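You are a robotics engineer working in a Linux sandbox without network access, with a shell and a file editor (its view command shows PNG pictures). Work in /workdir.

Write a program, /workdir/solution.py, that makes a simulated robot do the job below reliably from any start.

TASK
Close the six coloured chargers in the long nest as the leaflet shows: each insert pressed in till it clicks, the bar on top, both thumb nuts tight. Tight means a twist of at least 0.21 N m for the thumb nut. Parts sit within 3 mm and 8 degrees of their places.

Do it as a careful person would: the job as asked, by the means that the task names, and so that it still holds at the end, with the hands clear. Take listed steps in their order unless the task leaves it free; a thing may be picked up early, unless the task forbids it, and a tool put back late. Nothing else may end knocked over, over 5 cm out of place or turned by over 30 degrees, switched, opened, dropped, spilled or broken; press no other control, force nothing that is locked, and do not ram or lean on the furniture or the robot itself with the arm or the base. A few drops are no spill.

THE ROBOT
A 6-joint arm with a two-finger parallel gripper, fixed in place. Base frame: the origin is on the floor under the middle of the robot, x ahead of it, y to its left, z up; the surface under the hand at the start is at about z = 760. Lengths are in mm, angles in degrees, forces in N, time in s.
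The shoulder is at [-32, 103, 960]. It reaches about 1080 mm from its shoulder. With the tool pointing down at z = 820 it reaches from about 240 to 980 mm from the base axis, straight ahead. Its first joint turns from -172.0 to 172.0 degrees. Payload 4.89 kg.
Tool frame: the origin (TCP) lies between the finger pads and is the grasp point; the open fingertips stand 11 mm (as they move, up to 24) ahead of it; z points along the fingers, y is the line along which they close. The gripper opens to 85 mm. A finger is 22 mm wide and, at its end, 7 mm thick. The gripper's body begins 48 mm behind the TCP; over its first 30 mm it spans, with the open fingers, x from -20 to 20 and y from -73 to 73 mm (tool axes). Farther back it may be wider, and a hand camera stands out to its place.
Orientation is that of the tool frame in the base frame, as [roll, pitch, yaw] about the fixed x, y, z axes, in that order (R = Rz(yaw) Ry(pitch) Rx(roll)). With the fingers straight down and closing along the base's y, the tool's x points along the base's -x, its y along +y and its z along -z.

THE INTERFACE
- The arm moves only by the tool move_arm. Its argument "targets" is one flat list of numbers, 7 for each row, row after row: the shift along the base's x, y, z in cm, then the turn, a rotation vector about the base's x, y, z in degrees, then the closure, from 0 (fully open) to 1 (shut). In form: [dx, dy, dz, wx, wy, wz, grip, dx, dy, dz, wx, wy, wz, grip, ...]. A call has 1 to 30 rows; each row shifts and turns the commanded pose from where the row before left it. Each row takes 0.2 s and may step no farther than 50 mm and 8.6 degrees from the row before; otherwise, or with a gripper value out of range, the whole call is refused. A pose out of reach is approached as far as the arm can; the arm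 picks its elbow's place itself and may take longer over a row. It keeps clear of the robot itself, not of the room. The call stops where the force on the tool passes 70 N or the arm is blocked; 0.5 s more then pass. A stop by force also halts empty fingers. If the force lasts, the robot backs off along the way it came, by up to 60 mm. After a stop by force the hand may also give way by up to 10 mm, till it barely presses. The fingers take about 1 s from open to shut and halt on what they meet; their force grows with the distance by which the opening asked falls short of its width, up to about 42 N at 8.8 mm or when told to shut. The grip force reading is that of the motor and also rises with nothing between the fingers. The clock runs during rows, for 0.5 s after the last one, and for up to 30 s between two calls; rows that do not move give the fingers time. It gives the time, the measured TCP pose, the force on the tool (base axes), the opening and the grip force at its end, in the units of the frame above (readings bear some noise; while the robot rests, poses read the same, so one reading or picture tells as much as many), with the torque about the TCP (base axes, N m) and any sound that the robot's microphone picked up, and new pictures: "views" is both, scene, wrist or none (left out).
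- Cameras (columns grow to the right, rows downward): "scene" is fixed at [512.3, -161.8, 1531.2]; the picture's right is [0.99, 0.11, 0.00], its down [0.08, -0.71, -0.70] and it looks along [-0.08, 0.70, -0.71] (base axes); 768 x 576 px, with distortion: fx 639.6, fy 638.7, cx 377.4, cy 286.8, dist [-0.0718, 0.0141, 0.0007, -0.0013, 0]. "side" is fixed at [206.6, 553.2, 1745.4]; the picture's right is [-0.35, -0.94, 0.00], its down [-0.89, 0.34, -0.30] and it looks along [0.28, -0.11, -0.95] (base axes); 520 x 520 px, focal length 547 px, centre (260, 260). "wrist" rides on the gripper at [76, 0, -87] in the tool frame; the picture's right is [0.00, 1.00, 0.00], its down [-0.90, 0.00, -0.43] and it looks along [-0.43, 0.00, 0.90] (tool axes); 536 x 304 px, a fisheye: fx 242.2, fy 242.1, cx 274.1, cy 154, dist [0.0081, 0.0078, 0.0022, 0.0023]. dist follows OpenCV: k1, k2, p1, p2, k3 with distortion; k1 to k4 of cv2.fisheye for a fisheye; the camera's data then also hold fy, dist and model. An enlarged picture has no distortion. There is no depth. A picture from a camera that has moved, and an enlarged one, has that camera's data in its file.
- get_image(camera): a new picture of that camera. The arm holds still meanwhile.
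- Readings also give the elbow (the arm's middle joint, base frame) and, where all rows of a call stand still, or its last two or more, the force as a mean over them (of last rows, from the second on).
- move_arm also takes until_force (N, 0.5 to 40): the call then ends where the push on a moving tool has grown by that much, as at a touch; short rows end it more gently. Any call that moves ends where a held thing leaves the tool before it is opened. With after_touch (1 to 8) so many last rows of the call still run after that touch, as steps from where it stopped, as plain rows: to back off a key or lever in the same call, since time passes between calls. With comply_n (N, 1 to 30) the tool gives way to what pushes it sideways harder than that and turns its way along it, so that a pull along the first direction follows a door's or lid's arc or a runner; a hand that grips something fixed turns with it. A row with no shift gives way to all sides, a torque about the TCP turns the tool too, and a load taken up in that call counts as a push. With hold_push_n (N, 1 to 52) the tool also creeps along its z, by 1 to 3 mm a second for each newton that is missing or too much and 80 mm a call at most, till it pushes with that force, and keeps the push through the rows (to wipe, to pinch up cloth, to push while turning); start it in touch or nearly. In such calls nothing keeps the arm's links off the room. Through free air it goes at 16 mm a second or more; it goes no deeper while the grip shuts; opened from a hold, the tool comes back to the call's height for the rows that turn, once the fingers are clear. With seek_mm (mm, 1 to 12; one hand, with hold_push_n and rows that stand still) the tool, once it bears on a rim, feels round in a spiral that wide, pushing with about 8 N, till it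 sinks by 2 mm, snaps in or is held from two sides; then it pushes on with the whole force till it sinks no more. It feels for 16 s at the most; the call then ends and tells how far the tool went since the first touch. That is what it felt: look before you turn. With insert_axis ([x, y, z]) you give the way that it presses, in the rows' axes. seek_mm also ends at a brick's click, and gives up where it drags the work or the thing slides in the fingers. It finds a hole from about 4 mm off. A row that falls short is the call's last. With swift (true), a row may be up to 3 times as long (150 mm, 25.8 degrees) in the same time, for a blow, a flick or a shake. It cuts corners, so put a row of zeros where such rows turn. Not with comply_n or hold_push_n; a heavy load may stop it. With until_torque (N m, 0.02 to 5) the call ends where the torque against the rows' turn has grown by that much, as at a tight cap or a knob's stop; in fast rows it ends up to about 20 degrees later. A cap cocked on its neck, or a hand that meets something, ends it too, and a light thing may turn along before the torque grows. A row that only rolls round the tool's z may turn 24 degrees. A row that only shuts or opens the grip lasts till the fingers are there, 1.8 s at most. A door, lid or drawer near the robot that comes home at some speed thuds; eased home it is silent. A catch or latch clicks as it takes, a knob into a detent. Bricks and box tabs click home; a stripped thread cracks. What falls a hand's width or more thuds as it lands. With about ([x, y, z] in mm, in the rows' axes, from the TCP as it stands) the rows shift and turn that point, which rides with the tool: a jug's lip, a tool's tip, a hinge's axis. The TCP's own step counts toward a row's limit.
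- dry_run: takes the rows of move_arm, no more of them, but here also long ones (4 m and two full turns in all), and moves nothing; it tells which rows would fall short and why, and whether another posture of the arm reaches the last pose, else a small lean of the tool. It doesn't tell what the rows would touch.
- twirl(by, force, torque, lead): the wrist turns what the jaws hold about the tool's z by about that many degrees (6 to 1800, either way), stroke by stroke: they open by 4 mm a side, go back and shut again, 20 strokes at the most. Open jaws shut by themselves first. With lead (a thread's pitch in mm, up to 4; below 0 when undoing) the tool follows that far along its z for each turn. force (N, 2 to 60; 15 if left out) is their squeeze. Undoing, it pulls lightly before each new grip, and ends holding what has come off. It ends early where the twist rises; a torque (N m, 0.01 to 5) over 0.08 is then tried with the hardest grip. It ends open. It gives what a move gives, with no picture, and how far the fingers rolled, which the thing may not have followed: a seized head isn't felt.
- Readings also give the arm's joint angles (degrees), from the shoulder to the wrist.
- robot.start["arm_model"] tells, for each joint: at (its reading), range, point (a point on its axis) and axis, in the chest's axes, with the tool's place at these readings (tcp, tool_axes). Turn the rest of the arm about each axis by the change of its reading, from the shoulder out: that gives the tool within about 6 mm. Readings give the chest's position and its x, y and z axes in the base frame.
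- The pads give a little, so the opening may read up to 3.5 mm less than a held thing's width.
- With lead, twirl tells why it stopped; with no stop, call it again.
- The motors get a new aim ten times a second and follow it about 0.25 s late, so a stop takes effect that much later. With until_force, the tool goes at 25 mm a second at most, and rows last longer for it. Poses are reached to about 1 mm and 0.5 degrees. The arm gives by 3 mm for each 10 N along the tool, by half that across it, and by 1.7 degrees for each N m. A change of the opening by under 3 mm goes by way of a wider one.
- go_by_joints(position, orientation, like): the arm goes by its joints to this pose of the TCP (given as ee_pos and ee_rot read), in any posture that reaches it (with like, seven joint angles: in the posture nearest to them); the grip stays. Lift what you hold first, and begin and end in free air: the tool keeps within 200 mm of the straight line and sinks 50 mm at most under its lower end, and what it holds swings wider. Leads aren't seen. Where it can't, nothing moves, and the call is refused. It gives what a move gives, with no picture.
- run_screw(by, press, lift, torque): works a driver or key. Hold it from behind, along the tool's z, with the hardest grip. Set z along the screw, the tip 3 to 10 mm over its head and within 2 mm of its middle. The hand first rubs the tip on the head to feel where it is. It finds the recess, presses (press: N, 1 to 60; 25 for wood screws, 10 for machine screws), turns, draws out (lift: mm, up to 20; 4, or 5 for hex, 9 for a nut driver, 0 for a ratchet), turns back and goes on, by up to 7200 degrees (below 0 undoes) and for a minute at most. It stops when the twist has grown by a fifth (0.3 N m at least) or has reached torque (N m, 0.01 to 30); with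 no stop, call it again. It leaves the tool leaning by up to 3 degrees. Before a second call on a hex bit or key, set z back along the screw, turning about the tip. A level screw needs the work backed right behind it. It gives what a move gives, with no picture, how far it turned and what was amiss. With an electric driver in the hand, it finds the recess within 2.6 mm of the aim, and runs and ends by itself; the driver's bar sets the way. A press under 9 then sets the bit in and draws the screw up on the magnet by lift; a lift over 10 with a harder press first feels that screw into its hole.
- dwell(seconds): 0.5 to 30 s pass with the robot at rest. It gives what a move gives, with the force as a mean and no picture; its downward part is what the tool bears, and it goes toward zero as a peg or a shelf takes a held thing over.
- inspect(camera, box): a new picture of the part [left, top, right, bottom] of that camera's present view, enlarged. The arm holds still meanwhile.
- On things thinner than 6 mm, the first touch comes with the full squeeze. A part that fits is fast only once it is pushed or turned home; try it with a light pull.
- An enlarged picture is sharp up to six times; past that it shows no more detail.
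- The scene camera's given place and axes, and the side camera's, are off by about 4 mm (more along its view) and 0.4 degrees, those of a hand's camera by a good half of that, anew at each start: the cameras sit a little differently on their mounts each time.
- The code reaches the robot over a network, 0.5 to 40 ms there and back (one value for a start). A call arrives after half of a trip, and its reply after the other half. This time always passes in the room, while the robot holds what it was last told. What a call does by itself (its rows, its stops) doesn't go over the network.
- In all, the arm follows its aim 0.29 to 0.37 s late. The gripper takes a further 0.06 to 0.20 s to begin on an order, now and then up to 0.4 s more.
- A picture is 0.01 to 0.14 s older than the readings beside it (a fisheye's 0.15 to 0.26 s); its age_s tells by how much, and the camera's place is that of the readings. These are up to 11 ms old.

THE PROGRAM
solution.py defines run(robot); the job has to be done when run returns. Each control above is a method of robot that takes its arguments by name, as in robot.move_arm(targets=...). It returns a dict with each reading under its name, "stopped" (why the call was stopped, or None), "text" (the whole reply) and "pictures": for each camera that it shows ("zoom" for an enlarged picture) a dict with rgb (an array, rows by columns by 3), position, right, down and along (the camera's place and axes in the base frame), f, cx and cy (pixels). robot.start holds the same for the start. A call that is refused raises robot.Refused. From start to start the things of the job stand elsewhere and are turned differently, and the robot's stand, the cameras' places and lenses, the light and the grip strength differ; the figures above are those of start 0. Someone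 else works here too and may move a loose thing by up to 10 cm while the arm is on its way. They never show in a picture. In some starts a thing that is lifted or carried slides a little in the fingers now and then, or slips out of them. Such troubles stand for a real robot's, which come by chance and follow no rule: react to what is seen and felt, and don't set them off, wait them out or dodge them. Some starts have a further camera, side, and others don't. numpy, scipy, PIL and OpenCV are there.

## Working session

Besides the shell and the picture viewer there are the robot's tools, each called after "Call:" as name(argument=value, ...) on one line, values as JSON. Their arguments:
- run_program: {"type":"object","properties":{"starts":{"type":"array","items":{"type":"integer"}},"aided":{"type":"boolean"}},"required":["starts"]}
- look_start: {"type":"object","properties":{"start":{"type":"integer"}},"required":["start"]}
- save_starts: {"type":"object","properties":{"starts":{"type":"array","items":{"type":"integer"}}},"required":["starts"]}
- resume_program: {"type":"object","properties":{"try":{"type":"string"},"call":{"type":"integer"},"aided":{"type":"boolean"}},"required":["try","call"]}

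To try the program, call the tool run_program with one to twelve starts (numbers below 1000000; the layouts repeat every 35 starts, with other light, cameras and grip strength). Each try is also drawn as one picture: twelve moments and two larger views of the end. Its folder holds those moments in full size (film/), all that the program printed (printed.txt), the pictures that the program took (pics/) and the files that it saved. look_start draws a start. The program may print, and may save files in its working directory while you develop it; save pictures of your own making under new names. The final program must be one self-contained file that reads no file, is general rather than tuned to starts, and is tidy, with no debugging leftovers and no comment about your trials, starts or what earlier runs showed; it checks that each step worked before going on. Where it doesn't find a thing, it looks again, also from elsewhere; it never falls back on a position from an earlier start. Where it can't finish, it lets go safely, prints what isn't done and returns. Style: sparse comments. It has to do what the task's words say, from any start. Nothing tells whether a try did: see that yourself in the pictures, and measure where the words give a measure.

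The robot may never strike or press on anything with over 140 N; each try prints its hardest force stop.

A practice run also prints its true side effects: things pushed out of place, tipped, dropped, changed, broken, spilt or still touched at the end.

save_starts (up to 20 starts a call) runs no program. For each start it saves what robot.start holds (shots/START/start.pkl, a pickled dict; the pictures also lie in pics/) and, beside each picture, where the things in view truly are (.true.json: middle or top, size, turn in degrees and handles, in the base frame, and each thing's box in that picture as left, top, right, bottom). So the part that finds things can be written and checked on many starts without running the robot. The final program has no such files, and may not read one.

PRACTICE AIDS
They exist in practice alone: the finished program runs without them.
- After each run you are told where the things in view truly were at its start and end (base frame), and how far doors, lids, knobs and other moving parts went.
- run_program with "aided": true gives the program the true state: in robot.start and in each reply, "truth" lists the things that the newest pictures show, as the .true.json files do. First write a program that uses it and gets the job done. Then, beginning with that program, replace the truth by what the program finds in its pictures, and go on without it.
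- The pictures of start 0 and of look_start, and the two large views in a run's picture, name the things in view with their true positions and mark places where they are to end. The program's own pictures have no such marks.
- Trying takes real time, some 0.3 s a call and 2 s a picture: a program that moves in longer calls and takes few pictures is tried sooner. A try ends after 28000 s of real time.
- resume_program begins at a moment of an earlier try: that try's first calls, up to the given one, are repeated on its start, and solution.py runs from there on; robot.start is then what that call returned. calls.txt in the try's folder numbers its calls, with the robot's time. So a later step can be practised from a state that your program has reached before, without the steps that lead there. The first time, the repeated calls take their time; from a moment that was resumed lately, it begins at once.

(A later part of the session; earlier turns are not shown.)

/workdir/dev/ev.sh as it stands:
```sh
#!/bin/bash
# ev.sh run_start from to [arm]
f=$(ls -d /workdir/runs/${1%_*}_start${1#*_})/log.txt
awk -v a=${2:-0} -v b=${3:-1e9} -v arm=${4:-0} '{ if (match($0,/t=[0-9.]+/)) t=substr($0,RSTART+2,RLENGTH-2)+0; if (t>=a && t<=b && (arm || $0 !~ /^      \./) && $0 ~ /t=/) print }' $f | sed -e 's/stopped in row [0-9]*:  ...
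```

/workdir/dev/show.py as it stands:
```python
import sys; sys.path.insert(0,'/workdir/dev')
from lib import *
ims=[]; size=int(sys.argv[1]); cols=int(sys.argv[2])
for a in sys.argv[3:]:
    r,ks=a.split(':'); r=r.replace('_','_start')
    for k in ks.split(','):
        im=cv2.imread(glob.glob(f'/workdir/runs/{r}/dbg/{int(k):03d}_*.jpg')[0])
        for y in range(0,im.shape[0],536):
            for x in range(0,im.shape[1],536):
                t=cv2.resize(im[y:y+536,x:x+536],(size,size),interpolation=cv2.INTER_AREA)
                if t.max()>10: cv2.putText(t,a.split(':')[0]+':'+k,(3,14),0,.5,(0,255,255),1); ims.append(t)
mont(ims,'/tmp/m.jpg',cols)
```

Call:
run_program(starts=[9,10,11,13,14,16,17,19,3,12], aided=true)

```text
start 9: the program ran to its end; ended at 1247 s after 475 calls; force stops 0; side effects: none; picture: runs/025_start9/film.png
truly, at the start (base frame, mm): closing nest middle [484.0, 415.0, 806.0], turned -39.0 degrees; blue casing middle [698.0, 303.0, 788.0], turned -64.0 degrees; red casing middle [485.0, 617.0, 793.0], turned 45.0 degrees; yellow casing middle [550.0, 552.0, 793.0], turned 45.0 degrees; yellow casing middle [648.0, 454.0, 793.0], turned 45.0 degrees; blue casing middle [517.0, 584.0, 793.0], turned 45.0 degrees; red casing middle [582.0, 519.0, 793.0], turned 45.0 degrees; clamp bar middle [659.0, 629.0, 792.0], turned -45.0 degrees; power insert middle [512.0, 757.0, 767.0], turned -51.0 degrees; power insert middle [618.0, 409.0, 767.0], turned -135.0 degrees; power insert middle [597.0, 598.0, 789.0], turned 45.0 degrees; power insert middle [629.0, 566.0, 789.0], turned 45.0 degrees; power insert middle [662.0, 533.0, 789.0], turned 45.0 degrees; power insert middle [476.0, 545.0, 779.0], turned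 143.0 degrees; thumb nut middle [479.0, 669.0, 793.0], turned -45.0 degrees; thumb nut middle [700.0, 449.0, 793.0], turned -45.0 degrees
truly, at the end (base frame, mm): closing nest middle [484.0, 414.0, 806.0], turned -39.0 degrees; blue casing middle [529.0, 379.0, 796.0], turned -129.0 degrees; red casing middle [439.0, 450.0, 796.0], turned 51.0 degrees; yellow casing middle [498.0, 401.0, 796.0], turned 51.0 degrees; yellow casing middle [469.0, 425.0, 796.0], turned 51.0 degrees; blue casing middle [410.0, 475.0, 796.0], turned 51.0 degrees; red casing middle [559.0, 355.0, 796.0], turned 51.0 degrees; clamp bar middle [484.0, 415.0, 835.0], turned 141.0 degrees; power insert middle [529.0, 379.0, 808.0], turned 52.0 degrees; power insert middle [559.0, 355.0, 808.0], turned 51.0 degrees; power insert middle [410.0, 475.0, 808.0], turned 52.0 degrees; power insert middle [469.0, 425.0, 808.0], turned 52.0 degrees; power insert middle [439.0, 450.0, 808.0], turned 51.0 degrees; power insert middle [498.0, 401.0, 808.0], turned 51.0 degrees; thumb nut middle [595.0, 326.0, 849.0], turned -112.0 degrees; thumb nut middle [373.0, 503.0, 849.0], turned -112.0 degrees
Done: six chargers closed and clamped.

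start 10: the program ran to its end; ended at 1191 s after 407 calls; force stops 0; side effects: none; picture: runs/025_start10/film.png
truly, at the start (base frame, mm): closing nest middle [479.0, 439.0, 806.0], turned -37.0 degrees; blue casing middle [643.0, 310.0, 788.0], turned 95.0 degrees; red casing middle [520.0, 581.0, 793.0], turned 45.0 degrees; yellow casing middle [732.0, 243.0, 788.0], turned -125.0 degrees; yellow casing middle [683.0, 419.0, 793.0], turned 45.0 degrees; blue casing middle [553.0, 549.0, 793.0], turned 45.0 degrees; red casing middle [509.0, 721.0, 788.0], turned 33.0 degrees; clamp bar middle [695.0, 593.0, 792.0], turned -45.0 degrees; power insert middle [567.0, 628.0, 789.0], turned 45.0 degrees; power insert middle [678.0, 711.0, 767.0], turned 171.0 degrees; power insert middle [632.0, 563.0, 789.0], turned 45.0 degrees; power insert middle [665.0, 530.0, 789.0], turned 45.0 degrees; power insert middle [774.0, 595.0, 767.0], turned 124.0 degrees; power insert middle [730.0, 465.0, 789.0], turned 45.0 degrees; thumb nut middle [515.0, 634.0, 793.0], turned -45.0 degrees; thumb nut middle [735.0, 413.0, 793.0], turned -45.0 degrees
truly, at the end (base frame, mm): closing nest middle [479.0, 439.0, 806.0], turned -37.0 degrees; blue casing middle [523.0, 403.0, 796.0], turned 53.0 degrees; red casing middle [432.0, 472.0, 796.0], turned 52.0 degrees; yellow casing middle [494.0, 427.0, 796.0], turned -127.0 degrees; yellow casing middle [463.0, 450.0, 796.0], turned 53.0 degrees; blue casing middle [402.0, 495.0, 796.0], turned 53.0 degrees; red casing middle [554.0, 381.0, 796.0], turned 53.0 degrees; clamp bar middle [478.0, 438.0, 835.0], turned 143.0 degrees; power insert middle [494.0, 427.0, 808.0], turned 54.0 degrees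; power insert middle [402.0, 495.0, 808.0], turned 54.0 degrees; power insert middle [523.0, 403.0, 808.0], turned 53.0 degrees; power insert middle [554.0, 381.0, 808.0], turned 52.0 degrees; power insert middle [432.0, 472.0, 808.0], turned 54.0 degrees; power insert middle [463.0, 450.0, 808.0], turned 53.0 degrees; thumb nut middle [592.0, 354.0, 849.0], turned 130.0 degrees; thumb nut middle [365.0, 525.0, 849.0], turned 76.0 degrees
Done: six chargers closed and clamped.

start 11: the program ran to its end; ended at 2825 s after 751 calls; force stops 1, the hardest at 70 N; side effects: none; picture: runs/025_start11/film.png
truly, at the start (base frame, mm): closing nest middle [554.0, 255.0, 806.0], turned -63.0 degrees; blue casing middle [805.0, 490.0, 788.0], turned 154.0 degrees; red casing middle [520.0, 511.0, 793.0], turned 45.0 degrees; yellow casing middle [585.0, 445.0, 793.0], turned 45.0 degrees; yellow casing middle [683.0, 348.0, 793.0], turned 45.0 degrees; blue casing middle [553.0, 478.0, 793.0], turned 45.0 degrees; red casing middle [483.0, 664.0, 788.0], turned -36.0 degrees; clamp bar middle [695.0, 523.0, 792.0], turned -45.0 degrees; power insert middle [567.0, 557.0, 789.0], turned 45.0 degrees; power insert middle [734.0, 573.0, 767.0], turned 124.0 degrees; power insert middle [632.0, 492.0, 789.0], turned 45.0 degrees; power insert middle [665.0, 460.0, 789.0], turned 45.0 degrees; power insert middle [697.0, 427.0, 789.0], turned 45.0 degrees; power insert middle [730.0, 395.0, 789.0], turned 45.0 degrees; thumb nut middle [515.0, 563.0, 793.0], turned -45.0 degrees; thumb nut middle [735.0, 342.0, 793.0], turned -45.0 degrees
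truly, at the end (base frame, mm): closing nest middle [554.0, 255.0, 806.0], turned -63.0 degrees; blue casing middle [580.0, 205.0, 796.0], turned 27.0 degrees; red casing middle [527.0, 306.0, 796.0], turned 27.0 degrees; yellow casing middle [561.0, 238.0, 796.0], turned 27.0 degrees; yellow casing middle [545.0, 272.0, 796.0], turned 27.0 degrees; blue casing middle [509.0, 340.0, 796.0], turned 28.0 degrees; red casing middle [597.0, 171.0, 796.0], turned -153.0 degrees; clamp bar middle [553.0, 256.0, 835.0], turned 117.0 degrees; power insert middle [561.0, 238.0, 808.0], turned 26.0 degrees; power insert middle [509.0, 340.0, 808.0], turned 28.0 degrees; power insert middle [580.0, 205.0, 808.0], turned 27.0 degrees; power insert middle [597.0, 171.0, 808.0], turned 27.0 degrees; power insert middle [545.0, 272.0, 808.0], turned 26.0 degrees; power insert middle [527.0, 306.0, 808.0], turned 25.0 degrees; thumb nut middle [489.0, 382.0, 849.0], turned 107.0 degrees; thumb nut middle [618.0, 128.0, 849.0], turned -131.0 degrees
Looking again: stopped in row 10: the held thing left the tool; the commanded pose is now the measured one
Looking again: stopped in row 3: the held thing left the tool; the commanded pose is now the measured one
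Looking again: the thumb nut 2 is not tight
Looking again: the thumb nut 2 is not tight
Looking again: the thumb nut 2 is not tight
Looking again: the thumb nut 2 is not tight
Looking again: the thumb nut 2 is not tight
Looking again: the thumb nut 2 is not tight
Looking again: the thumb nut 2 is not tight
Not done: thumb nut 2

start 13: the program ran to its end; ended at 1330 s after 469 calls; force stops 0; side effects: none; picture: runs/025_start13/film.png
truly, at the start (base frame, mm): closing nest middle [452.0, 377.0, 806.0], turned -55.0 degrees; blue casing middle [689.0, 310.0, 788.0], turned -159.0 degrees; red casing middle [368.0, 573.0, 788.0], turned 53.0 degrees; yellow casing middle [515.0, 516.0, 793.0], turned 45.0 degrees; yellow casing middle [545.0, 416.0, 788.0], turned -52.0 degrees; blue casing middle [482.0, 549.0, 793.0], turned 45.0 degrees; red casing middle [547.0, 484.0, 793.0], turned 45.0 degrees; clamp bar middle [624.0, 593.0, 792.0], turned -45.0 degrees; power insert middle [496.0, 628.0, 789.0], turned 45.0 degrees; power insert middle [444.0, 711.0, 767.0], turned -110.0 degrees; power insert middle [707.0, 606.0, 767.0], turned 146.0 degrees; power insert middle [617.0, 689.0, 767.0], turned -47.0 degrees; power insert middle [664.0, 635.0, 767.0], turned -57.0 degrees; power insert middle [659.0, 465.0, 789.0], turned 45.0 degrees; thumb nut middle [444.0, 634.0, 793.0], turned -45.0 degrees; thumb nut middle [665.0, 413.0, 793.0], turned -45.0 degrees
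truly, at the end (base frame, mm): closing nest middle [452.0, 377.0, 806.0], turned -55.0 degrees; blue casing middle [485.0, 331.0, 796.0], turned -145.0 degrees; red casing middle [506.0, 300.0, 796.0], turned 35.0 degrees; yellow casing middle [441.0, 392.0, 796.0], turned 35.0 degrees; yellow casing middle [462.0, 362.0, 796.0], turned -146.0 degrees; blue casing middle [397.0, 454.0, 796.0], turned 35.0 degrees; red casing middle [420.0, 424.0, 796.0], turned 36.0 degrees; clamp bar middle [452.0, 378.0, 835.0], turned 125.0 degrees; power insert middle [485.0, 331.0, 808.0], turned 35.0 degrees; power insert middle [397.0, 454.0, 808.0], turned 35.0 degrees; power insert middle [420.0, 424.0, 808.0], turned 36.0 degrees; power insert middle [462.0, 362.0, 808.0], turned 34.0 degrees; power insert middle [441.0, 392.0, 808.0], turned 34.0 degrees; power insert middle [506.0, 300.0, 808.0], turned 34.0 degrees; thumb nut middle [533.0, 261.0, 849.0], turned -124.0 degrees; thumb nut middle [371.0, 494.0, 849.0], turned 114.0 degrees
Done: six chargers closed and clamped.

start 14: the program ran to its end; ended at 1261 s after 444 calls; force stops 0; side effects: none; picture: runs/025_start14/film.png
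truly, at the start (base frame, mm): closing nest middle [397.0, 414.0, 806.0], turned -51.0 degrees; blue casing middle [615.0, 416.0, 793.0], turned 45.0 degrees; red casing middle [392.0, 545.0, 788.0], turned 112.0 degrees; yellow casing middle [592.0, 371.0, 788.0], turned 135.0 degrees; yellow casing middle [648.0, 383.0, 793.0], turned 45.0 degrees; blue casing middle [518.0, 513.0, 793.0], turned 45.0 degrees; red casing middle [583.0, 448.0, 793.0], turned 45.0 degrees; clamp bar middle [660.0, 558.0, 792.0], turned -45.0 degrees; power insert middle [501.0, 675.0, 767.0], turned 139.0 degrees; power insert middle [564.0, 560.0, 789.0], turned 45.0 degrees; power insert middle [597.0, 528.0, 789.0], turned 45.0 degrees; power insert middle [668.0, 628.0, 767.0], turned -41.0 degrees; power insert middle [662.0, 462.0, 789.0], turned 45.0 degrees; power insert middle [712.0, 575.0, 779.0], turned 12.0 degrees; thumb nut middle [479.0, 598.0, 793.0], turned -45.0 degrees; thumb nut middle [705.0, 401.0, 796.0], turned -93.0 degrees
truly, at the end (base frame, mm): closing nest middle [397.0, 414.0, 806.0], turned -51.0 degrees; blue casing middle [336.0, 487.0, 796.0], turned 39.0 degrees; red casing middle [455.0, 338.0, 796.0], turned 39.0 degrees; yellow casing middle [410.0, 399.0, 796.0], turned 38.0 degrees; yellow casing middle [384.0, 428.0, 796.0], turned 39.0 degrees; blue casing middle [432.0, 369.0, 796.0], turned 39.0 degrees; red casing middle [362.0, 459.0, 796.0], turned 40.0 degrees; clamp bar middle [397.0, 414.0, 835.0], turned 129.0 degrees; power insert middle [384.0, 428.0, 808.0], turned 39.0 degrees; power insert middle [455.0, 338.0, 808.0], turned 39.0 degrees; power insert middle [410.0, 399.0, 808.0], turned 38.0 degrees; power insert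 middle [362.0, 459.0, 808.0], turned 40.0 degrees; power insert middle [432.0, 369.0, 808.0], turned 39.0 degrees; power insert middle [336.0, 487.0, 808.0], turned 38.0 degrees; thumb nut middle [486.0, 303.0, 849.0], turned 113.0 degrees; thumb nut middle [308.0, 524.0, 849.0], turned -168.0 degrees
Done: six chargers closed and clamped.

start 16: the program ran to its end; ended at 1724 s after 691 calls; force stops 0; side effects: none; picture: runs/025_start16/film.png
truly, at the start (base frame, mm): closing nest middle [456.0, 546.0, 806.0], turned -34.0 degrees; blue casing middle [686.0, 486.0, 793.0], turned 45.0 degrees; red casing middle [558.0, 733.0, 788.0], turned 30.0 degrees; yellow casing middle [621.0, 552.0, 793.0], turned 45.0 degrees; yellow casing middle [718.0, 454.0, 793.0], turned 45.0 degrees; blue casing middle [638.0, 326.0, 788.0], turned 63.0 degrees; red casing middle [763.0, 385.0, 788.0], turned -180.0 degrees; clamp bar middle [730.0, 629.0, 792.0], turned -45.0 degrees; power insert middle [602.0, 663.0, 789.0], turned 45.0 degrees; power insert middle [635.0, 631.0, 789.0], turned 45.0 degrees; power insert middle [668.0, 598.0, 789.0], turned 45.0 degrees; power insert middle [845.0, 591.0, 767.0], turned 49.0 degrees; power insert middle [628.0, 410.0, 767.0], turned -123.0 degrees; power insert middle [583.0, 370.0, 767.0], turned -55.0 degrees; thumb nut middle [537.0, 653.0, 796.0], turned 15.0 degrees; thumb nut middle [786.0, 456.0, 796.0], turned -62.0 degrees
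truly, at the end (base frame, mm): closing nest middle [456.0, 546.0, 806.0], turned -34.0 degrees; blue casing middle [378.0, 599.0, 796.0], turned 56.0 degrees; red casing middle [408.0, 576.0, 796.0], turned 56.0 degrees; yellow casing middle [471.0, 535.0, 796.0], turned 56.0 degrees; yellow casing middle [440.0, 556.0, 796.0], turned 56.0 degrees; blue casing middle [504.0, 514.0, 796.0], turned 56.0 degrees; red casing middle [536.0, 493.0, 796.0], turned 56.0 degrees; clamp bar middle [730.0, 629.0, 792.0], turned -45.0 degrees; power insert middle [504.0, 514.0, 808.0], turned 56.0 degrees; power insert middle [471.0, 535.0, 808.0], turned 56.0 degrees; power insert middle [536.0, 493.0, 808.0], turned 56.0 degrees; power insert middle [507.0, 445.0, 767.0], turned 57.0 degrees; power insert middle [378.0, 599.0, 808.0], turned 56.0 degrees; power insert middle [408.0, 576.0, 808.0], turned 58.0 degrees; thumb nut middle [537.0, 653.0, 796.0], turned 15.0 degrees; thumb nut middle [786.0, 456.0, 796.0], turned -62.0 degrees
Looking again: stopped in row 15: the held thing left the tool; the commanded pose is now the measured one
Looking again: no insert was found that can be taken
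Looking again: no insert was found that can be taken
Looking again: no insert was found that can be taken
Looking again: no insert was found that can be taken
Looking again: no insert was found that can be taken
Looking again: no insert was found that can be taken
Looking again: no insert was found that can be taken
Not done: insert 3, bar, thumb nut 1, thumb nut 2

start 17: the program ran to its end; ended at 1127 s after 386 calls; force stops 0; side effects: none; picture: runs/025_start17/film.png
truly, at the start (base frame, mm): closing nest middle [612.0, 347.0, 806.0], turned 156.0 degrees; blue casing middle [789.0, 353.0, 788.0], turned -90.0 degrees; red casing middle [472.0, 521.0, 788.0], turned 55.0 degrees; yellow casing middle [621.0, 552.0, 793.0], turned 45.0 degrees; yellow casing middle [718.0, 454.0, 793.0], turned 45.0 degrees; blue casing middle [534.0, 774.0, 788.0], turned 101.0 degrees; red casing middle [653.0, 519.0, 793.0], turned 45.0 degrees; clamp bar middle [730.0, 629.0, 792.0], turned -45.0 degrees; power insert middle [602.0, 664.0, 789.0], turned 45.0 degrees; power insert middle [715.0, 709.0, 779.0], turned 136.0 degrees; power insert middle [667.0, 598.0, 789.0], turned 45.0 degrees; power insert middle [700.0, 566.0, 789.0], turned 45.0 degrees; power insert middle [779.0, 673.0, 767.0], turned 132.0 degrees; power insert middle [765.0, 501.0, 789.0], turned 45.0 degrees; thumb nut middle [550.0, 669.0, 793.0], turned -45.0 degrees; thumb nut middle [805.0, 483.0, 796.0], turned 69.0 degrees
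truly, at the end (base frame, mm): closing nest middle [612.0, 346.0, 806.0], turned 156.0 degrees; blue casing middle [699.0, 308.0, 796.0], turned 66.0 degrees; red casing middle [525.0, 384.0, 796.0], turned -114.0 degrees; yellow casing middle [596.0, 355.0, 796.0], turned -114.0 degrees; yellow casing middle [629.0, 339.0, 796.0], turned -114.0 degrees; blue casing middle [560.0, 368.0, 796.0], turned 66.0 degrees; red casing middle [665.0, 324.0, 796.0], turned -113.0 degrees; clamp bar middle [613.0, 346.0, 835.0], turned 156.0 degrees; power insert middle [629.0, 339.0, 808.0], turned -114.0 degrees; power insert middle [560.0, 368.0, 808.0], turned -114.0 degrees; power insert middle [699.0, 308.0, 808.0], turned -114.0 degrees; power insert middle [665.0, 324.0, 808.0], turned -114.0 degrees; power insert middle [525.0, 384.0, 808.0], turned -114.0 degrees; power insert middle [596.0, 355.0, 808.0], turned -114.0 degrees; thumb nut middle [742.0, 289.0, 849.0], turned -36.0 degrees; thumb nut middle [482.0, 404.0, 849.0], turned 60.0 degrees
Done: six chargers closed and clamped.

start 19: the program ran to its end; ended at 1217 s after 419 calls; force stops 0; side effects: none; picture: runs/025_start19/film.png
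truly, at the start (base frame, mm): closing nest middle [424.0, 471.0, 806.0], turned 139.0 degrees; blue casing middle [615.0, 487.0, 793.0], turned 45.0 degrees; red casing middle [485.0, 617.0, 793.0], turned 45.0 degrees; yellow casing middle [550.0, 552.0, 793.0], turned 45.0 degrees; yellow casing middle [729.0, 303.0, 788.0], turned -142.0 degrees; blue casing middle [517.0, 584.0, 793.0], turned 45.0 degrees; red casing middle [582.0, 519.0, 793.0], turned 45.0 degrees; clamp bar middle [659.0, 629.0, 792.0], turned -45.0 degrees; power insert middle [531.0, 663.0, 789.0], turned 45.0 degrees; power insert middle [458.0, 753.0, 767.0], turned 64.0 degrees; power insert middle [597.0, 598.0, 789.0], turned 45.0 degrees; power insert middle [672.0, 681.0, 779.0], turned -46.0 degrees; power insert middle [662.0, 533.0, 789.0], turned 45.0 degrees; power insert middle [694.0, 501.0, 789.0], turned 45.0 degrees; thumb nut middle [479.0, 669.0, 793.0], turned -45.0 degrees; thumb nut middle [700.0, 449.0, 793.0], turned -45.0 degrees
truly, at the end (base frame, mm): closing nest middle [424.0, 471.0, 806.0], turned 139.0 degrees; blue casing middle [381.0, 508.0, 796.0], turned -130.0 degrees; red casing middle [468.0, 435.0, 796.0], turned -129.0 degrees; yellow casing middle [439.0, 460.0, 796.0], turned -131.0 degrees; yellow casing middle [409.0, 484.0, 796.0], turned 50.0 degrees; blue casing middle [495.0, 409.0, 796.0], turned -131.0 degrees; red casing middle [352.0, 534.0, 796.0], turned 50.0 degrees; clamp bar middle [423.0, 471.0, 835.0], turned -41.0 degrees; power insert middle [409.0, 484.0, 808.0], turned -131.0 degrees; power insert middle [381.0, 508.0, 808.0], turned -130.0 degrees; power insert middle [495.0, 409.0, 808.0], turned -131.0 degrees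; power insert middle [352.0, 534.0, 808.0], turned -131.0 degrees; power insert middle [468.0, 435.0, 808.0], turned -131.0 degrees; power insert middle [439.0, 460.0, 808.0], turned -131.0 degrees; thumb nut middle [316.0, 564.0, 849.0], turned -55.0 degrees; thumb nut middle [531.0, 379.0, 849.0], turned -55.0 degrees
Done: six chargers closed and clamped.

start 3: the program ran to its end; ended at 1426 s after 554 calls; force stops 0; side effects: none; picture: runs/025_start3/film.png
truly, at the start (base frame, mm): closing nest middle [426.0, 535.0, 806.0], turned 136.0 degrees; blue casing middle [544.0, 786.0, 788.0], turned 35.0 degrees; red casing middle [520.0, 652.0, 793.0], turned 45.0 degrees; yellow casing middle [532.0, 560.0, 788.0], turned -57.0 degrees; yellow casing middle [688.0, 361.0, 788.0], turned -111.0 degrees; blue casing middle [595.0, 513.0, 788.0], turned 136.0 degrees; red casing middle [618.0, 554.0, 793.0], turned 45.0 degrees; clamp bar middle [695.0, 664.0, 792.0], turned -45.0 degrees; power insert middle [567.0, 699.0, 789.0], turned 45.0 degrees; power insert middle [600.0, 666.0, 789.0], turned 45.0 degrees; power insert middle [630.0, 437.0, 767.0], turned 152.0 degrees; power insert middle [665.0, 601.0, 789.0], turned 45.0 degrees; power insert middle [662.0, 787.0, 779.0], turned 120.0 degrees; power insert middle [796.0, 651.0, 779.0], turned 116.0 degrees; thumb nut middle [515.0, 704.0, 793.0], turned -45.0 degrees; thumb nut middle [735.0, 484.0, 793.0], turned -45.0 degrees
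truly, at the end (base frame, mm): closing nest middle [426.0, 535.0, 806.0], turned 136.0 degrees; blue casing middle [385.0, 574.0, 796.0], turned -134.0 degrees; red casing middle [467.0, 495.0, 796.0], turned 46.0 degrees; yellow casing middle [439.0, 522.0, 796.0], turned 46.0 degrees; yellow casing middle [412.0, 547.0, 796.0], turned 46.0 degrees; blue casing middle [494.0, 469.0, 796.0], turned -135.0 degrees; red casing middle [359.0, 601.0, 796.0], turned 46.0 degrees; clamp bar middle [695.0, 664.0, 792.0], turned -45.0 degrees; power insert middle [359.0, 601.0, 808.0], turned -134.0 degrees; power insert middle [385.0, 574.0, 808.0], turned -135.0 degrees; power insert middle [630.0, 437.0, 767.0], turned 152.0 degrees; power insert middle [494.0, 469.0, 808.0], turned -134.0 degrees; power insert middle [662.0, 787.0, 779.0], turned 120.0 degrees; power insert middle [467.0, 495.0, 808.0], turned -134.0 degrees; thumb nut middle [515.0, 704.0, 793.0], turned -45.0 degrees; thumb nut middle [735.0, 484.0, 793.0], turned -45.0 degrees
Looking again: the arm fell short
Looking again: no insert was found that can be taken
Looking again: no insert was found that can be taken
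Looking again: no insert was found that can be taken
Looking again: the arm fell short
Looking again: the arm fell short
Looking again: no insert was found that can be taken
Looking again: the arm fell short
Looking again: the arm fell short
Not done: insert 3, insert 4, bar, thumb nut 1, thumb nut 2

start 12: the program ran to its end; ended at 1252 s after 429 calls; force stops 0; side effects: none; picture: runs/025_start12/film.png
truly, at the start (base frame, mm): closing nest middle [479.0, 441.0, 806.0], turned -51.0 degrees; blue casing middle [686.0, 416.0, 793.0], turned 45.0 degrees; red casing middle [556.0, 546.0, 793.0], turned 45.0 degrees; yellow casing middle [621.0, 481.0, 793.0], turned 45.0 degrees; yellow casing middle [718.0, 383.0, 793.0], turned 45.0 degrees; blue casing middle [588.0, 513.0, 793.0], turned 45.0 degrees; red casing middle [653.0, 448.0, 793.0], turned 45.0 degrees; clamp bar middle [730.0, 558.0, 792.0], turned -45.0 degrees; power insert middle [568.0, 683.0, 767.0], turned 116.0 degrees; power insert middle [653.0, 342.0, 773.0], turned -50.0 degrees; power insert middle [668.0, 528.0, 789.0], turned 45.0 degrees; power insert middle [795.0, 556.0, 779.0], turned 134.0 degrees; power insert middle [664.0, 302.0, 767.0], turned 167.0 degrees; power insert middle [772.0, 320.0, 767.0], turned 56.0 degrees; thumb nut middle [550.0, 598.0, 793.0], turned -45.0 degrees; thumb nut middle [771.0, 378.0, 793.0], turned -45.0 degrees
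truly, at the end (base frame, mm): closing nest middle [479.0, 441.0, 806.0], turned -51.0 degrees; blue casing middle [514.0, 396.0, 796.0], turned 39.0 degrees; red casing middle [442.0, 485.0, 796.0], turned 40.0 degrees; yellow casing middle [490.0, 426.0, 796.0], turned 40.0 degrees; yellow casing middle [467.0, 456.0, 796.0], turned 39.0 degrees; blue casing middle [417.0, 514.0, 796.0], turned 40.0 degrees; red casing middle [539.0, 367.0, 796.0], turned 39.0 degrees; clamp bar middle [479.0, 442.0, 835.0], turned 129.0 degrees; power insert middle [467.0, 456.0, 808.0], turned 39.0 degrees; power insert middle [490.0, 426.0, 808.0], turned 40.0 degrees; power insert middle [539.0, 367.0, 808.0], turned 40.0 degrees; power insert middle [417.0, 514.0, 808.0], turned 40.0 degrees; power insert middle [514.0, 396.0, 808.0], turned 40.0 degrees; power insert middle [442.0, 485.0, 808.0], turned 40.0 degrees; thumb nut middle [569.0, 331.0, 849.0], turned 115.0 degrees; thumb nut middle [389.0, 551.0, 849.0], turned -124.0 degrees
Done: six chargers closed and clamped.
```

```bash
cd /workdir; cp -r src /tmp/src_025; grep -h -E "^t=.* twirl" runs/025*/log.txt | cut -c1-100 | sed -e 's/cpu=[0-9]* *twirl//' -e 's/the twist at the wrist rose to the torque asked for/TQ/' | awk '{printf "%s | ", $0} END {print ""}' | sed -e 's/None/-/g' | cut -c1-3500; W=200 dev/ev.sh 025_11 | grep -E "TROUBLE|twirl|thumb nut|lowered|seek" | grep -v survey | tail -50 | cut -c1-170
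```

```text
t=822  -3.83 - 7 | t=888  -3.93 - 6 | t=927  -0.43 TQ 4 | t=1037  -3.03 - 7 | t=1104  -1.93 - 6 | t=1141  -0.03 TQ 4 | t=1163  0.47 TQ 2 | t=1186  -0.13 TQ 2 | t=821  -2.13 - 7 | t=887  -1.53 - 6 | t=924  -0.33 TQ 4 | t=1037  3.27 the grip shut on nothing 3 | t=1192  -0.53 - 6 | t=1224  3.77 the grip shut on nothing 2 | t=1385  3.47 - 7 | t=1440  3.37 the grip shut on nothing 4 | t=1594  0.37 - 6 | t=1661  3.87 the grip shut on nothing 4 | t=1823  3.67 - 7 | t=1885  3.67 - 6 | t=1961  1.37 - 6 | t=2025  0.17 - 6 | t=2077  3.87 the force on the tool passed its limit at 70 N (the readings are from aft | t=2246  0.17 - 7 | t=2316  0.17 - 6 | t=2380  0.77 - 5 | t=2449  3.77 - 6 | t=2520  3.47 the grip shut on nothing 5 | t=2692  3.37 - 7 | t=2757  0.67 - 5 | t=2822  3.57 the grip shut on nothing 5 | t=870  -2.99 - 7 | t=937  -2.09 - 6 | t=976  0.01 TQ 4 | t=1084  -2.29 - 7 | t=1149  -3.09 - 6 | t=1186  -0.89 TQ 4 | t=1209  -0.49 TQ 2 | t=1247  -0.19 TQ 4 | t=961  -3.21 - 7 | t=1026  -2.61 - 6 | t=1064  -1.41 TQ 4 | t=1174  -2.41 - 7 | t=1240  -2.91 - 6 | t=1278  -0.41 TQ 4 | t=1303  0.99 TQ 2 | t=1324  1.19 TQ 2 | t=889  -2.53 - 7 | t=955  -3.83 - 6 | t=995  -0.13 TQ 4 | t=1105  -3.03 - 7 | t=1172  -2.23 - 6 | t=1210  -0.43 TQ 4 | t=1232  -0.13 TQ 2 | t=1255  -0.73 TQ 2 | t=739  -3.69 - 7 | t=803  -2.39 - 6 | t=839  -0.59 TQ 4 | t=976  -2.49 - 7 | t=1041  -2.49 - 6 | t=1076  -0.69 TQ 4 | t=1098  -0.89 TQ 2 | t=1121  0.11 TQ 2 | t=847  -3.28 - 7 | t=912  -2.28 - 6 | t=950  -0.48 TQ 4 | t=1058  -2.98 - 7 | t=1124  -2.98 - 6 | t=1164  -0.08 TQ 4 | t=1186  0.72 TQ 2 | t=1211  0.42 TQ 2 | t=875  -1.69 - 7 | t=941  -1.09 - 6 | t=980  0.21 TQ 4 | t=1093  -2.49 - 7 | t=1160  -3.39 - 6 | t=1197  -1.19 TQ 4 | t=1220  -0.29 TQ 2 | t=1241  0.41 TQ 2 | 
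t=1192 twirl -0.53 None 6
t=1224 twirl 3.77 the grip shut on nothing 2
t=1225 TROUBLE the thumb nut 2 is not tight
t=1285 [080] study thumb nut 0.8 [617.91 129.12 842.93] 0.47 | truth thumb nut [-0.09 0.12 -6.07] yaw 94.0 tilt 180
t=1285 direct thumb nut 2 0 0.14 0.47 41.7
t=1294 [081] last look 0.36 [-0.01 0. -0. ] | truth thumb nut [-0.1 0.13 -6.07] yaw 94.0 tilt 180
t=1307 [082] hold 0.83 [-0.84 -0.4 -0.6 ] [ 0.01 0.63 -0.03] | truth thumb nut [ 0.6 0.53 -5.28] yaw -26.0 tilt 179
t=1313 lowered (0, 0) 3 5.71 [0.22 0.02]
t=1385 twirl 3.47 None 7
t=1440 twirl 3.37 the grip shut on nothing 4
t=1441 TROUBLE the thumb nut 2 is not tight
t=1502 [084] study thumb nut 0.82 [618.15 129.54 843.69] 0.73 | truth thumb nut [ 0.15 0.54 -5.31] yaw 142.0 tilt 180
t=1502 direct thumb nut 2 0 0.22 0.73 41.7
t=1511 [085] last look 0.67 [-0.26 0.07 0.36] | truth thumb nut [-0.13 0.63 -4.95] yaw 142.0 tilt 180
t=1518 [086] hold 0.73 [ 0. -0.16 3.73] [-0.05 0.19 -0.11] | truth thumb nut [ 0.5 0.44 -4.77] yaw 140.0 tilt 179
t=1523 lowered (0, 0) 3 -1.99 [0.55 0.05]
t=1594 twirl 0.37 None 6
t=1661 twirl 3.87 the grip shut on nothing 4
t=1663 TROUBLE the thumb nut 2 is not tight
t=1722 [088] study thumb nut 0.8 [617.76 129.4 842.94] 0.28 | truth thumb nut [ 0.76 0.4 -6.06] yaw 139.0 tilt 180
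t=1722 direct thumb nut 2 0 0.09 0.28 41.7
t=1731 [089] last look 0.45 [-0.03 -0.04 0.08] | truth thumb nut [ 0.74 0.37 -5.97] yaw 139.0 tilt 180
t=1745 [090] hold 0.8 [-0.64 -0.13 -0.47] [ 0.01 0.74 -0.2 ] | truth thumb nut [ 0.27 0.07 -5.21] yaw 19.0 tilt 180
t=1751 lowered (0, 0) 3 -2.42 [0.19 0.02]
t=1823 twirl 3.67 None 7
t=1885 twirl 3.67 None 6
t=1961 twirl 1.37 None 6
t=2025 twirl 0.17 None 6
t=2077 twirl 3.87 the force on the tool passed its limit at 70 N (the readings are from after the stop); the commanded pose is now the measured one 4
t=2078 TROUBLE the thumb nut 2 is not tight
t=2146 [092] study thumb nut 0.79 [618.39 130.09 843.13] 0.49 | truth thumb nut [ 0.39 0.09 -5.87] yaw 2.0 tilt 180
t=2146 direct thumb nut 2 0 0.15 0.49 41.7
t=2156 [093] last look 0.37 [ 0.01 -0.03 -0.01] | truth thumb nut [ 0.4 0.05 -5.88] yaw 2.0 tilt 180
t=2163 [094] hold 0.75 [-1.05 -0.43 -0.79] [ 0.16 -0.22 -0.08] | truth thumb nut [ 0.05 0.42 -4.79] yaw 5.0 tilt 180
t=2170 lowered (0, 0) 3 -3.32 [-0.04 0.64]
t=2246 twirl 0.17 None 7
t=2316 twirl 0.17 None 6
t=2380 twirl 0.77 None 5
t=2449 twirl 3.77 None 6
t=2520 twirl 3.47 the grip shut on nothing 5
t=2521 TROUBLE the thumb nut 2 is not tight
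t=2592 [096] study thumb nut 0.8 [617.89 129.34 842.9 ] 0.47 | truth thumb nut [-0.11 0.34 -6.1 ] yaw 6.0 tilt 180
t=2592 direct thumb nut 2 0 0.14 0.47 41.7
t=2601 [097] last look 0.46 [-0.03 -0.01 0.04] | truth thumb nut [-0.15 0.32 -6.05] yaw 6.0 tilt 180
t=2615 [098] hold 0.73 [0.79 0.12 1.87] [-0.47 1.46 -0.11] | truth thumb nut [-0.09 -1.43 -3.32] yaw -115.0 tilt 180
t=2621 lowered (0, 0) 3 6.74 [-0.12 -0.28]
t=2692 twirl 3.37 None 7
t=2757 twirl 0.67 None 5
t=2822 twirl 3.57 the grip shut on nothing 5
t=2824 TROUBLE the thumb nut 2 is not tight
```

```bash
cd /workdir; W=200 dev/ev.sh 025_11 930 1110 0 | cut -c1-200;  W=200 dev/ev.sh 025_11 950 985 1 | cut -c1-170; W=170 dev/ev.sh 025_11 | grep -B4 -A3 "left the tool" | head -30; ls runs/025_start11/dbg | sed -n '66,82p' | tr '\n' ' '
```

```text
t=934 [069] study thumb nut 0.75 [706.85 323.78 790.2 ] 0.43 | truth thumb nut [-0.15 -0.22 -5.8 ] yaw 137.0 tilt 180
t=934 direct thumb nut 2 0 3.88 0.43 41.7
t=938 [070] last look 0.71 [0. 0.06 0.08] | truth thumb nut [-0.15 -0.17 -5.71] yaw 137.0 tilt 180
t=942 gripped [ 0.61 -0.39 -0.02] 30.3
t=945 TROUBLE stopped in row 3: the held thing left the tool; the commanded pose is now the measured one
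t=965 [071] survey [('thumb nut', 0.77, ([145., -68., 3.]))]
t=976 [072] study thumb nut 0.75 [702.92 324.95 790.32] 0.39 | truth thumb nut [-0.08 -0.05 -5.68] yaw 138.0 tilt 180
t=976 direct thumb nut 2 0 3.87 0.39 41.7
t=980 [073] last look 0.69 [0.03 0.04 0.05] | truth thumb nut [-0.04 -0.02 -5.63] yaw 138.0 tilt 180
t=984 gripped [-0.18 0.46 -0.91] 29.9
t=989 [074] hold 0.79 [-0.19 0.02 -0.17] [ 0.03 -0.87 0.05] | truth thumb nut [ 0.06 0.26 -4.86] yaw 76.0 tilt 180
t=996 lowered (0, 0) 3 -2.87 [0.58 0.62]
t=1037 twirl 3.27 the grip shut on nothing 3
t=1038 TROUBLE the thumb nut 2 is not tight
t=1077 [075] survey [('thumb nut', 0.69, ([ 223., -267., 57.]))]
t=1100 [076] study thumb nut 0.82 [618.05 128.55 843.13] 0.71 | truth thumb nut [ 0.05 -0.45 -5.87] yaw 89.0 tilt 180
t=1100 direct thumb nut 2 0 0.21 0.71 41.7
t=1108 [077] last look 0.42 [-0.03 0.03 -0.02] | truth thumb nut [ 0. -0.41 -5.88] yaw 89.0 tilt 180
 . t=951.4 [359.6, 547.1, 1077.8] [-179.9, -11.9, -61.5] err [-0.4 0.7 -1.8] F [-0.6, -1.0, -0.6] w 85.0 
 . t=954.0 [509.1, 695.1, 1077.1] [-179.9, -11.9, -31.2] err [ 0.9 -0.6 -2.5] F [-0.1, 0.1, -0.5] w 85.0 
 . t=956.6 [665.3, 559.4, 1078.2] [-180.0, -12.1, -45.6] err [-0.3 0.9 -1.4] F [1.0, 0.4, 0.1] w 85.0 
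 . t=959.2 [802.5, 395.8, 1077.2] [-179.9, -12.1, -28.8] err [-1.7 -1.2 -2.4] F [0.5, -0.4, 0.6] w 85.0 
 . t=962.0 [641.0, 235.8, 1078.5] [179.9, -12.0, -39.2] err [ 0.8 0.2 -1.1] F [-0.7, 0.4, -0.8] w 85.0 
 . t=964.6 [484.0, 367.3, 1078.6] [-179.8, -12.0, -21.9] err [ 0.9 -2.2 -1. ] F [0.6, -0.5, -0.3] w 85.0 
t=965 [071] survey [('thumb nut', 0.77, ([145., -68., 3.]))]
 . t=973.0 [694.4, 302.9, 927.6] [-174.2, 6.8, -78.1] err [ 0.4 0. -2.1] F [-0.1, 0.5, 0.0] w 85.0 
 . t=976.1 [647.9, 438.2, 904.1] [159.3, -17.1, -38.1] err [ 1.6 -0. -2.1] F [0.1, -0.7, 0.2] w 85.0 
t=976 [072] study thumb nut 0.75 [702.92 324.95 790.32] 0.39 | truth thumb nut [-0.08 -0.05 -5.68] yaw 138.0 tilt 180
t=976 direct thumb nut 2 0 3.87 0.39 41.7
 . t=980.1 [702.5, 325.4, 841.4] [180.0, -0.5, -91.0] err [-0.5 0.3 -0.2] F [-0.4, -0.5, -0.1] w 41.6 
t=980 [073] last look 0.69 [0.03 0.04 0.05] | truth thumb nut [-0.04 -0.02 -5.63] yaw 138.0 tilt 180
 . t=981.4 [703.2, 324.7, 831.2] [179.9, -0.5, -91.0] err [ 0.2 -0.4 -1.4] F [0.0, -0.5, 0.5] w 41.6 
 . t=983.0 [702.8, 325.7, 812.8] [179.9, -0.5, -91.0] err [-0.17 0.54 -0.82] F [1.2, -0.1, 0.3] w 41.6 
 . t=984.3 [702.8, 325.6, 812.7] [180.0, -0.5, -91.0] err [-0.13 0.3 -0.47] F [0.2, -0.2, -0.5] w 29.9 
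t=984 gripped [-0.18 0.46 -0.91] 29.9
t=670 [062] study thumb nut 0.79 [735.63 342.5 792.5 ] 0.49 | truth thumb nut [ 0.63 0.5 -0.5 ] yaw -45.0 tilt 0
t=670 direct thumb nut 1 0 0.15 0.49 41.7
t=674 [063] last look 0.85 [-0.03 0.05 0.1 ] | truth thumb nut [ 0.59 0.56 -0.39] yaw -45.0 tilt 0
t=679 gripped [-0.82 0.07 -0.04] 29.8
t=683 TROUBLE stopped in row 10: the held thing left the tool; the commanded pose is now the measured one
t=703 [064] survey [('thumb nut', 0.86, ([-156., -33., 5.])), ('thumb nut', 0.78, ([149., -66., 3.]))]
t=715 [065] study thumb nut 0.79 [514.94 562.98 792.59] 0.66 | truth thumb nut [-0.06 -0.02 -0.41] yaw -45.0 tilt 0
t=715 direct thumb nut 1 0 0.2 0.66 41.7
--
t=934 [069] study thumb nut 0.75 [706.85 323.78 790.2 ] 0.43 | truth thumb nut [-0.15 -0.22 -5.8 ] yaw 137.0 tilt 180
t=934 direct thumb nut 2 0 3.88 0.43 41.7
t=938 [070] last look 0.71 [0. 0.06 0.08] | truth thumb nut [-0.15 -0.17 -5.71] yaw 137.0 tilt 180
t=942 gripped [ 0.61 -0.39 -0.02] 30.3
t=945 TROUBLE stopped in row 3: the held thing left the tool; the commanded pose is now the measured one
t=965 [071] survey [('thumb nut', 0.77, ([145., -68., 3.]))]
t=976 [072] study thumb nut 0.75 [702.92 324.95 790.32] 0.39 | truth thumb nut [-0.08 -0.05 -5.68] yaw 138.0 tilt 180
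t=976 direct thumb nut 2 0 3.87 0.39 41.7
033_last_look.jpg 034.pkl 034_hold.jpg 035.pkl 035_confirm.jpg 036.pkl 036_study.jpg 037.pkl 037_last_look.jpg 038.pkl 038_hold.jpg 039.pkl 039_confirm.jpg 040.pkl 040_study.jpg 041.pkl 041_last_look.jpg 
```

```bash
cd /workdir; W=260 dev/ev.sh 025_16 600 1000 0 | tail -32; grep -n "left the tool" -B7 runs/025_start16/log.txt | head -9 | cut -c1-170; python3 dev/show.py 400 4 025_11:69,72,76,62
```

```text
t=601 pressed 15 0.32 ['snap']
t=604 [054] confirm 0.92 [('ye
t=612 [055] study insert 0.65 [569.43 809.59 779.65] 179.7 | truth thumb nut [ 32.43 156.59 -16.35] yaw 15.0 tilt 0
t=619 [056] study insert 0.6 [844.88 590.93 766.98] 87.46 | truth ins [-0.12 -0.07 -0.02] yaw 49.0 tilt 87
t=619 park 3 37.23 86.97 18.71 51.0 [469.8 353.25 768.22]
t=630 [057] last look 0.39 [0.08 0.08 0.1 ] | truth ins [-0.05 0. 0.08] yaw 49.0 tilt 87
t=634 gripped [-0.42 0.21 0.15] 36.3
t=655 [058] study insert 0.71 [486.45 341.33 767.16] 87.93 | truth ins [-0.55 0.33 0.16] yaw -126.0 tilt 87
t=655 direct insert 3 1 49.88 57.93 49.0
t=666 [059] last look 0.64 [0.14 0.04 0.14] | truth ins [-0.44 0.34 0.29] yaw -126.0 tilt 87
t=670 gripped [-0.22 0.03 -0.6 ] 36.8
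t=675 TROUBLE stopped in row 15: the held thing left the tool; the commanded pose is now the measured one
t=698 [060] survey [('bar', 0.94, ([ 0., 66., 2.])), ('thumb nut', 0.82, ([161., -17., 7.])), ('thumb nut', 0.73, ([-154., -53., 7.])), ('insert', 0.55, ([ -28., -222., -20.])), ('insert', 0.51, ([-240., 80., -10.])), ('thumb nut', 0.5, ([-118., -179., 21.])),
t=728 [061] study insert 0.61 [507.19 444.45 767.15] 87.89 | truth ins [ 0.19 -0.55 0.15] yaw 57.0 tilt 87
t=744 [062] study insert 0.44 [515.82 884.76 779.79] 175.24 | truth thumb nut [-21.18 231.76 -16.21] yaw 15.0 tilt 0
t=751 [063] study insert 0.22 [766.34 740.96 784.24] 48.03 | truth clamp bar [ 36.34 111.96 -7.76] yaw -45.0 tilt 0
t=758 [064] study insert 0.64 [569.02 809.66 778.55] 179.71 | truth thumb nut [ 32.02 156.66 -17.45] yaw 15.0 tilt 0
t=774 [065] look round
t=774 TROUBLE no insert was found that can be taken
t=830 [066] survey [('bar', 0.94, ([ 0., 66., 2.])), ('thumb nut', 0.75, ([161., -17., 7.])), ('thumb nut', 0.73, ([-154., -53., 8.])), ('thumb nut', 0.5, ([-153., -190., 27.])), ('insert', 0.5, ([ -28., -222., -21.])), ('insert', 0.3, ([-241., 79., -10.])), (
t=868 [067] study insert 0.62 [507.34 444.41 766.62] 87.63 | truth ins [ 0.34 -0.59 -0.38] yaw 57.0 tilt 87
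t=888 [068] study insert 0.16 [351.73 764.74 776.74] 87.91 | truth blue casing [-26.27 165.74 -19.26] yaw 56.0 tilt 0
t=897 [069] study insert 0.25 [906.01 260.5 777.92] 17.68 | truth thumb nut [ 120.01 -195.5 -18.08] yaw -62.0 tilt 0
t=902 [070] study insert 0.34 [889.28 261.26 782.71] 97.88 | truth thumb nut [ 103.28 -194.74 -13.29] yaw -62.0 tilt 0
t=911 [071] study insert 0.67 [569.07 809.75 778.05] 179.55 | truth thumb nut [ 32.07 156.75 -17.95] yaw 15.0 tilt 0
t=927 [072] look round
t=927 TROUBLE no insert was found that can be taken
t=982 [073] survey [('bar', 0.96, ([ 0., 66., 3.])), ('thumb nut', 0.76, ([161., -17., 7.])), ('thumb nut', 0.75, ([-154., -53., 7.])), ('thumb nut', 0.56, ([-154., -186., 27.])), ('insert', 0.53, ([ -28., -222., -21.])), ('insert', 0.33, ([288., 68., -10.])),
340-      . t=665.7 [461.2, 359.3, 810.0] [-179.7, -57.9, -36.6] err [-0.71  0.08 -0.48] F [-0.8, -0.3, 0.5] w 49.8  
341-t=666 cpu=106 [059] last look 0.64 [0.14 0.04 0.14] | truth power insert [-0.44  0.34  0.29] yaw -126.0 tilt 87
342-      . t=667.2 [462.1, 359.1, 802.4] [-179.7, -57.9, -36.6] err [-0.01 -0.12  0.82] F [0.2, -0.1, -0.2] w 49.8  
343-      . t=668.9 [461.9, 359.3, 782.1] [-179.6, -57.9, -36.6] err [-0.21 -0.01 -0.54] F [-0.2, 0.3, -0.1] w 49.8  
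344-      . t=670.4 [461.9, 359.3, 782.0] [-179.6, -57.9, -36.6] err [-0.21 -0.01 -0.34] F [-0.3, 0.4, 0.2] w 36.8  
345-t=670 cpu=106  gripped [-0.22  0.03 -0.6 ] 36.8
346-      . t=671.5 [461.8, 359.1, 810.0] [-179.6, -57.9, -36.6] err [-0.31 -0.21 -0.34] F [0.8, 0.0, -0.2] w 36.8  
347:      . t=675.0 [449.3, 439.8, 904.8] [-135.1, -16.0, -110.5] err [  20.59 -123.41   17.96] F [-0.6, -0.1, 0.5] w 0.0 stopped in row 15: the held thing left the tool;
348:t=675 cpu=106  TROUBLE stopped in row 15: the held thing left the tool; the commanded pose is now the measured one
```

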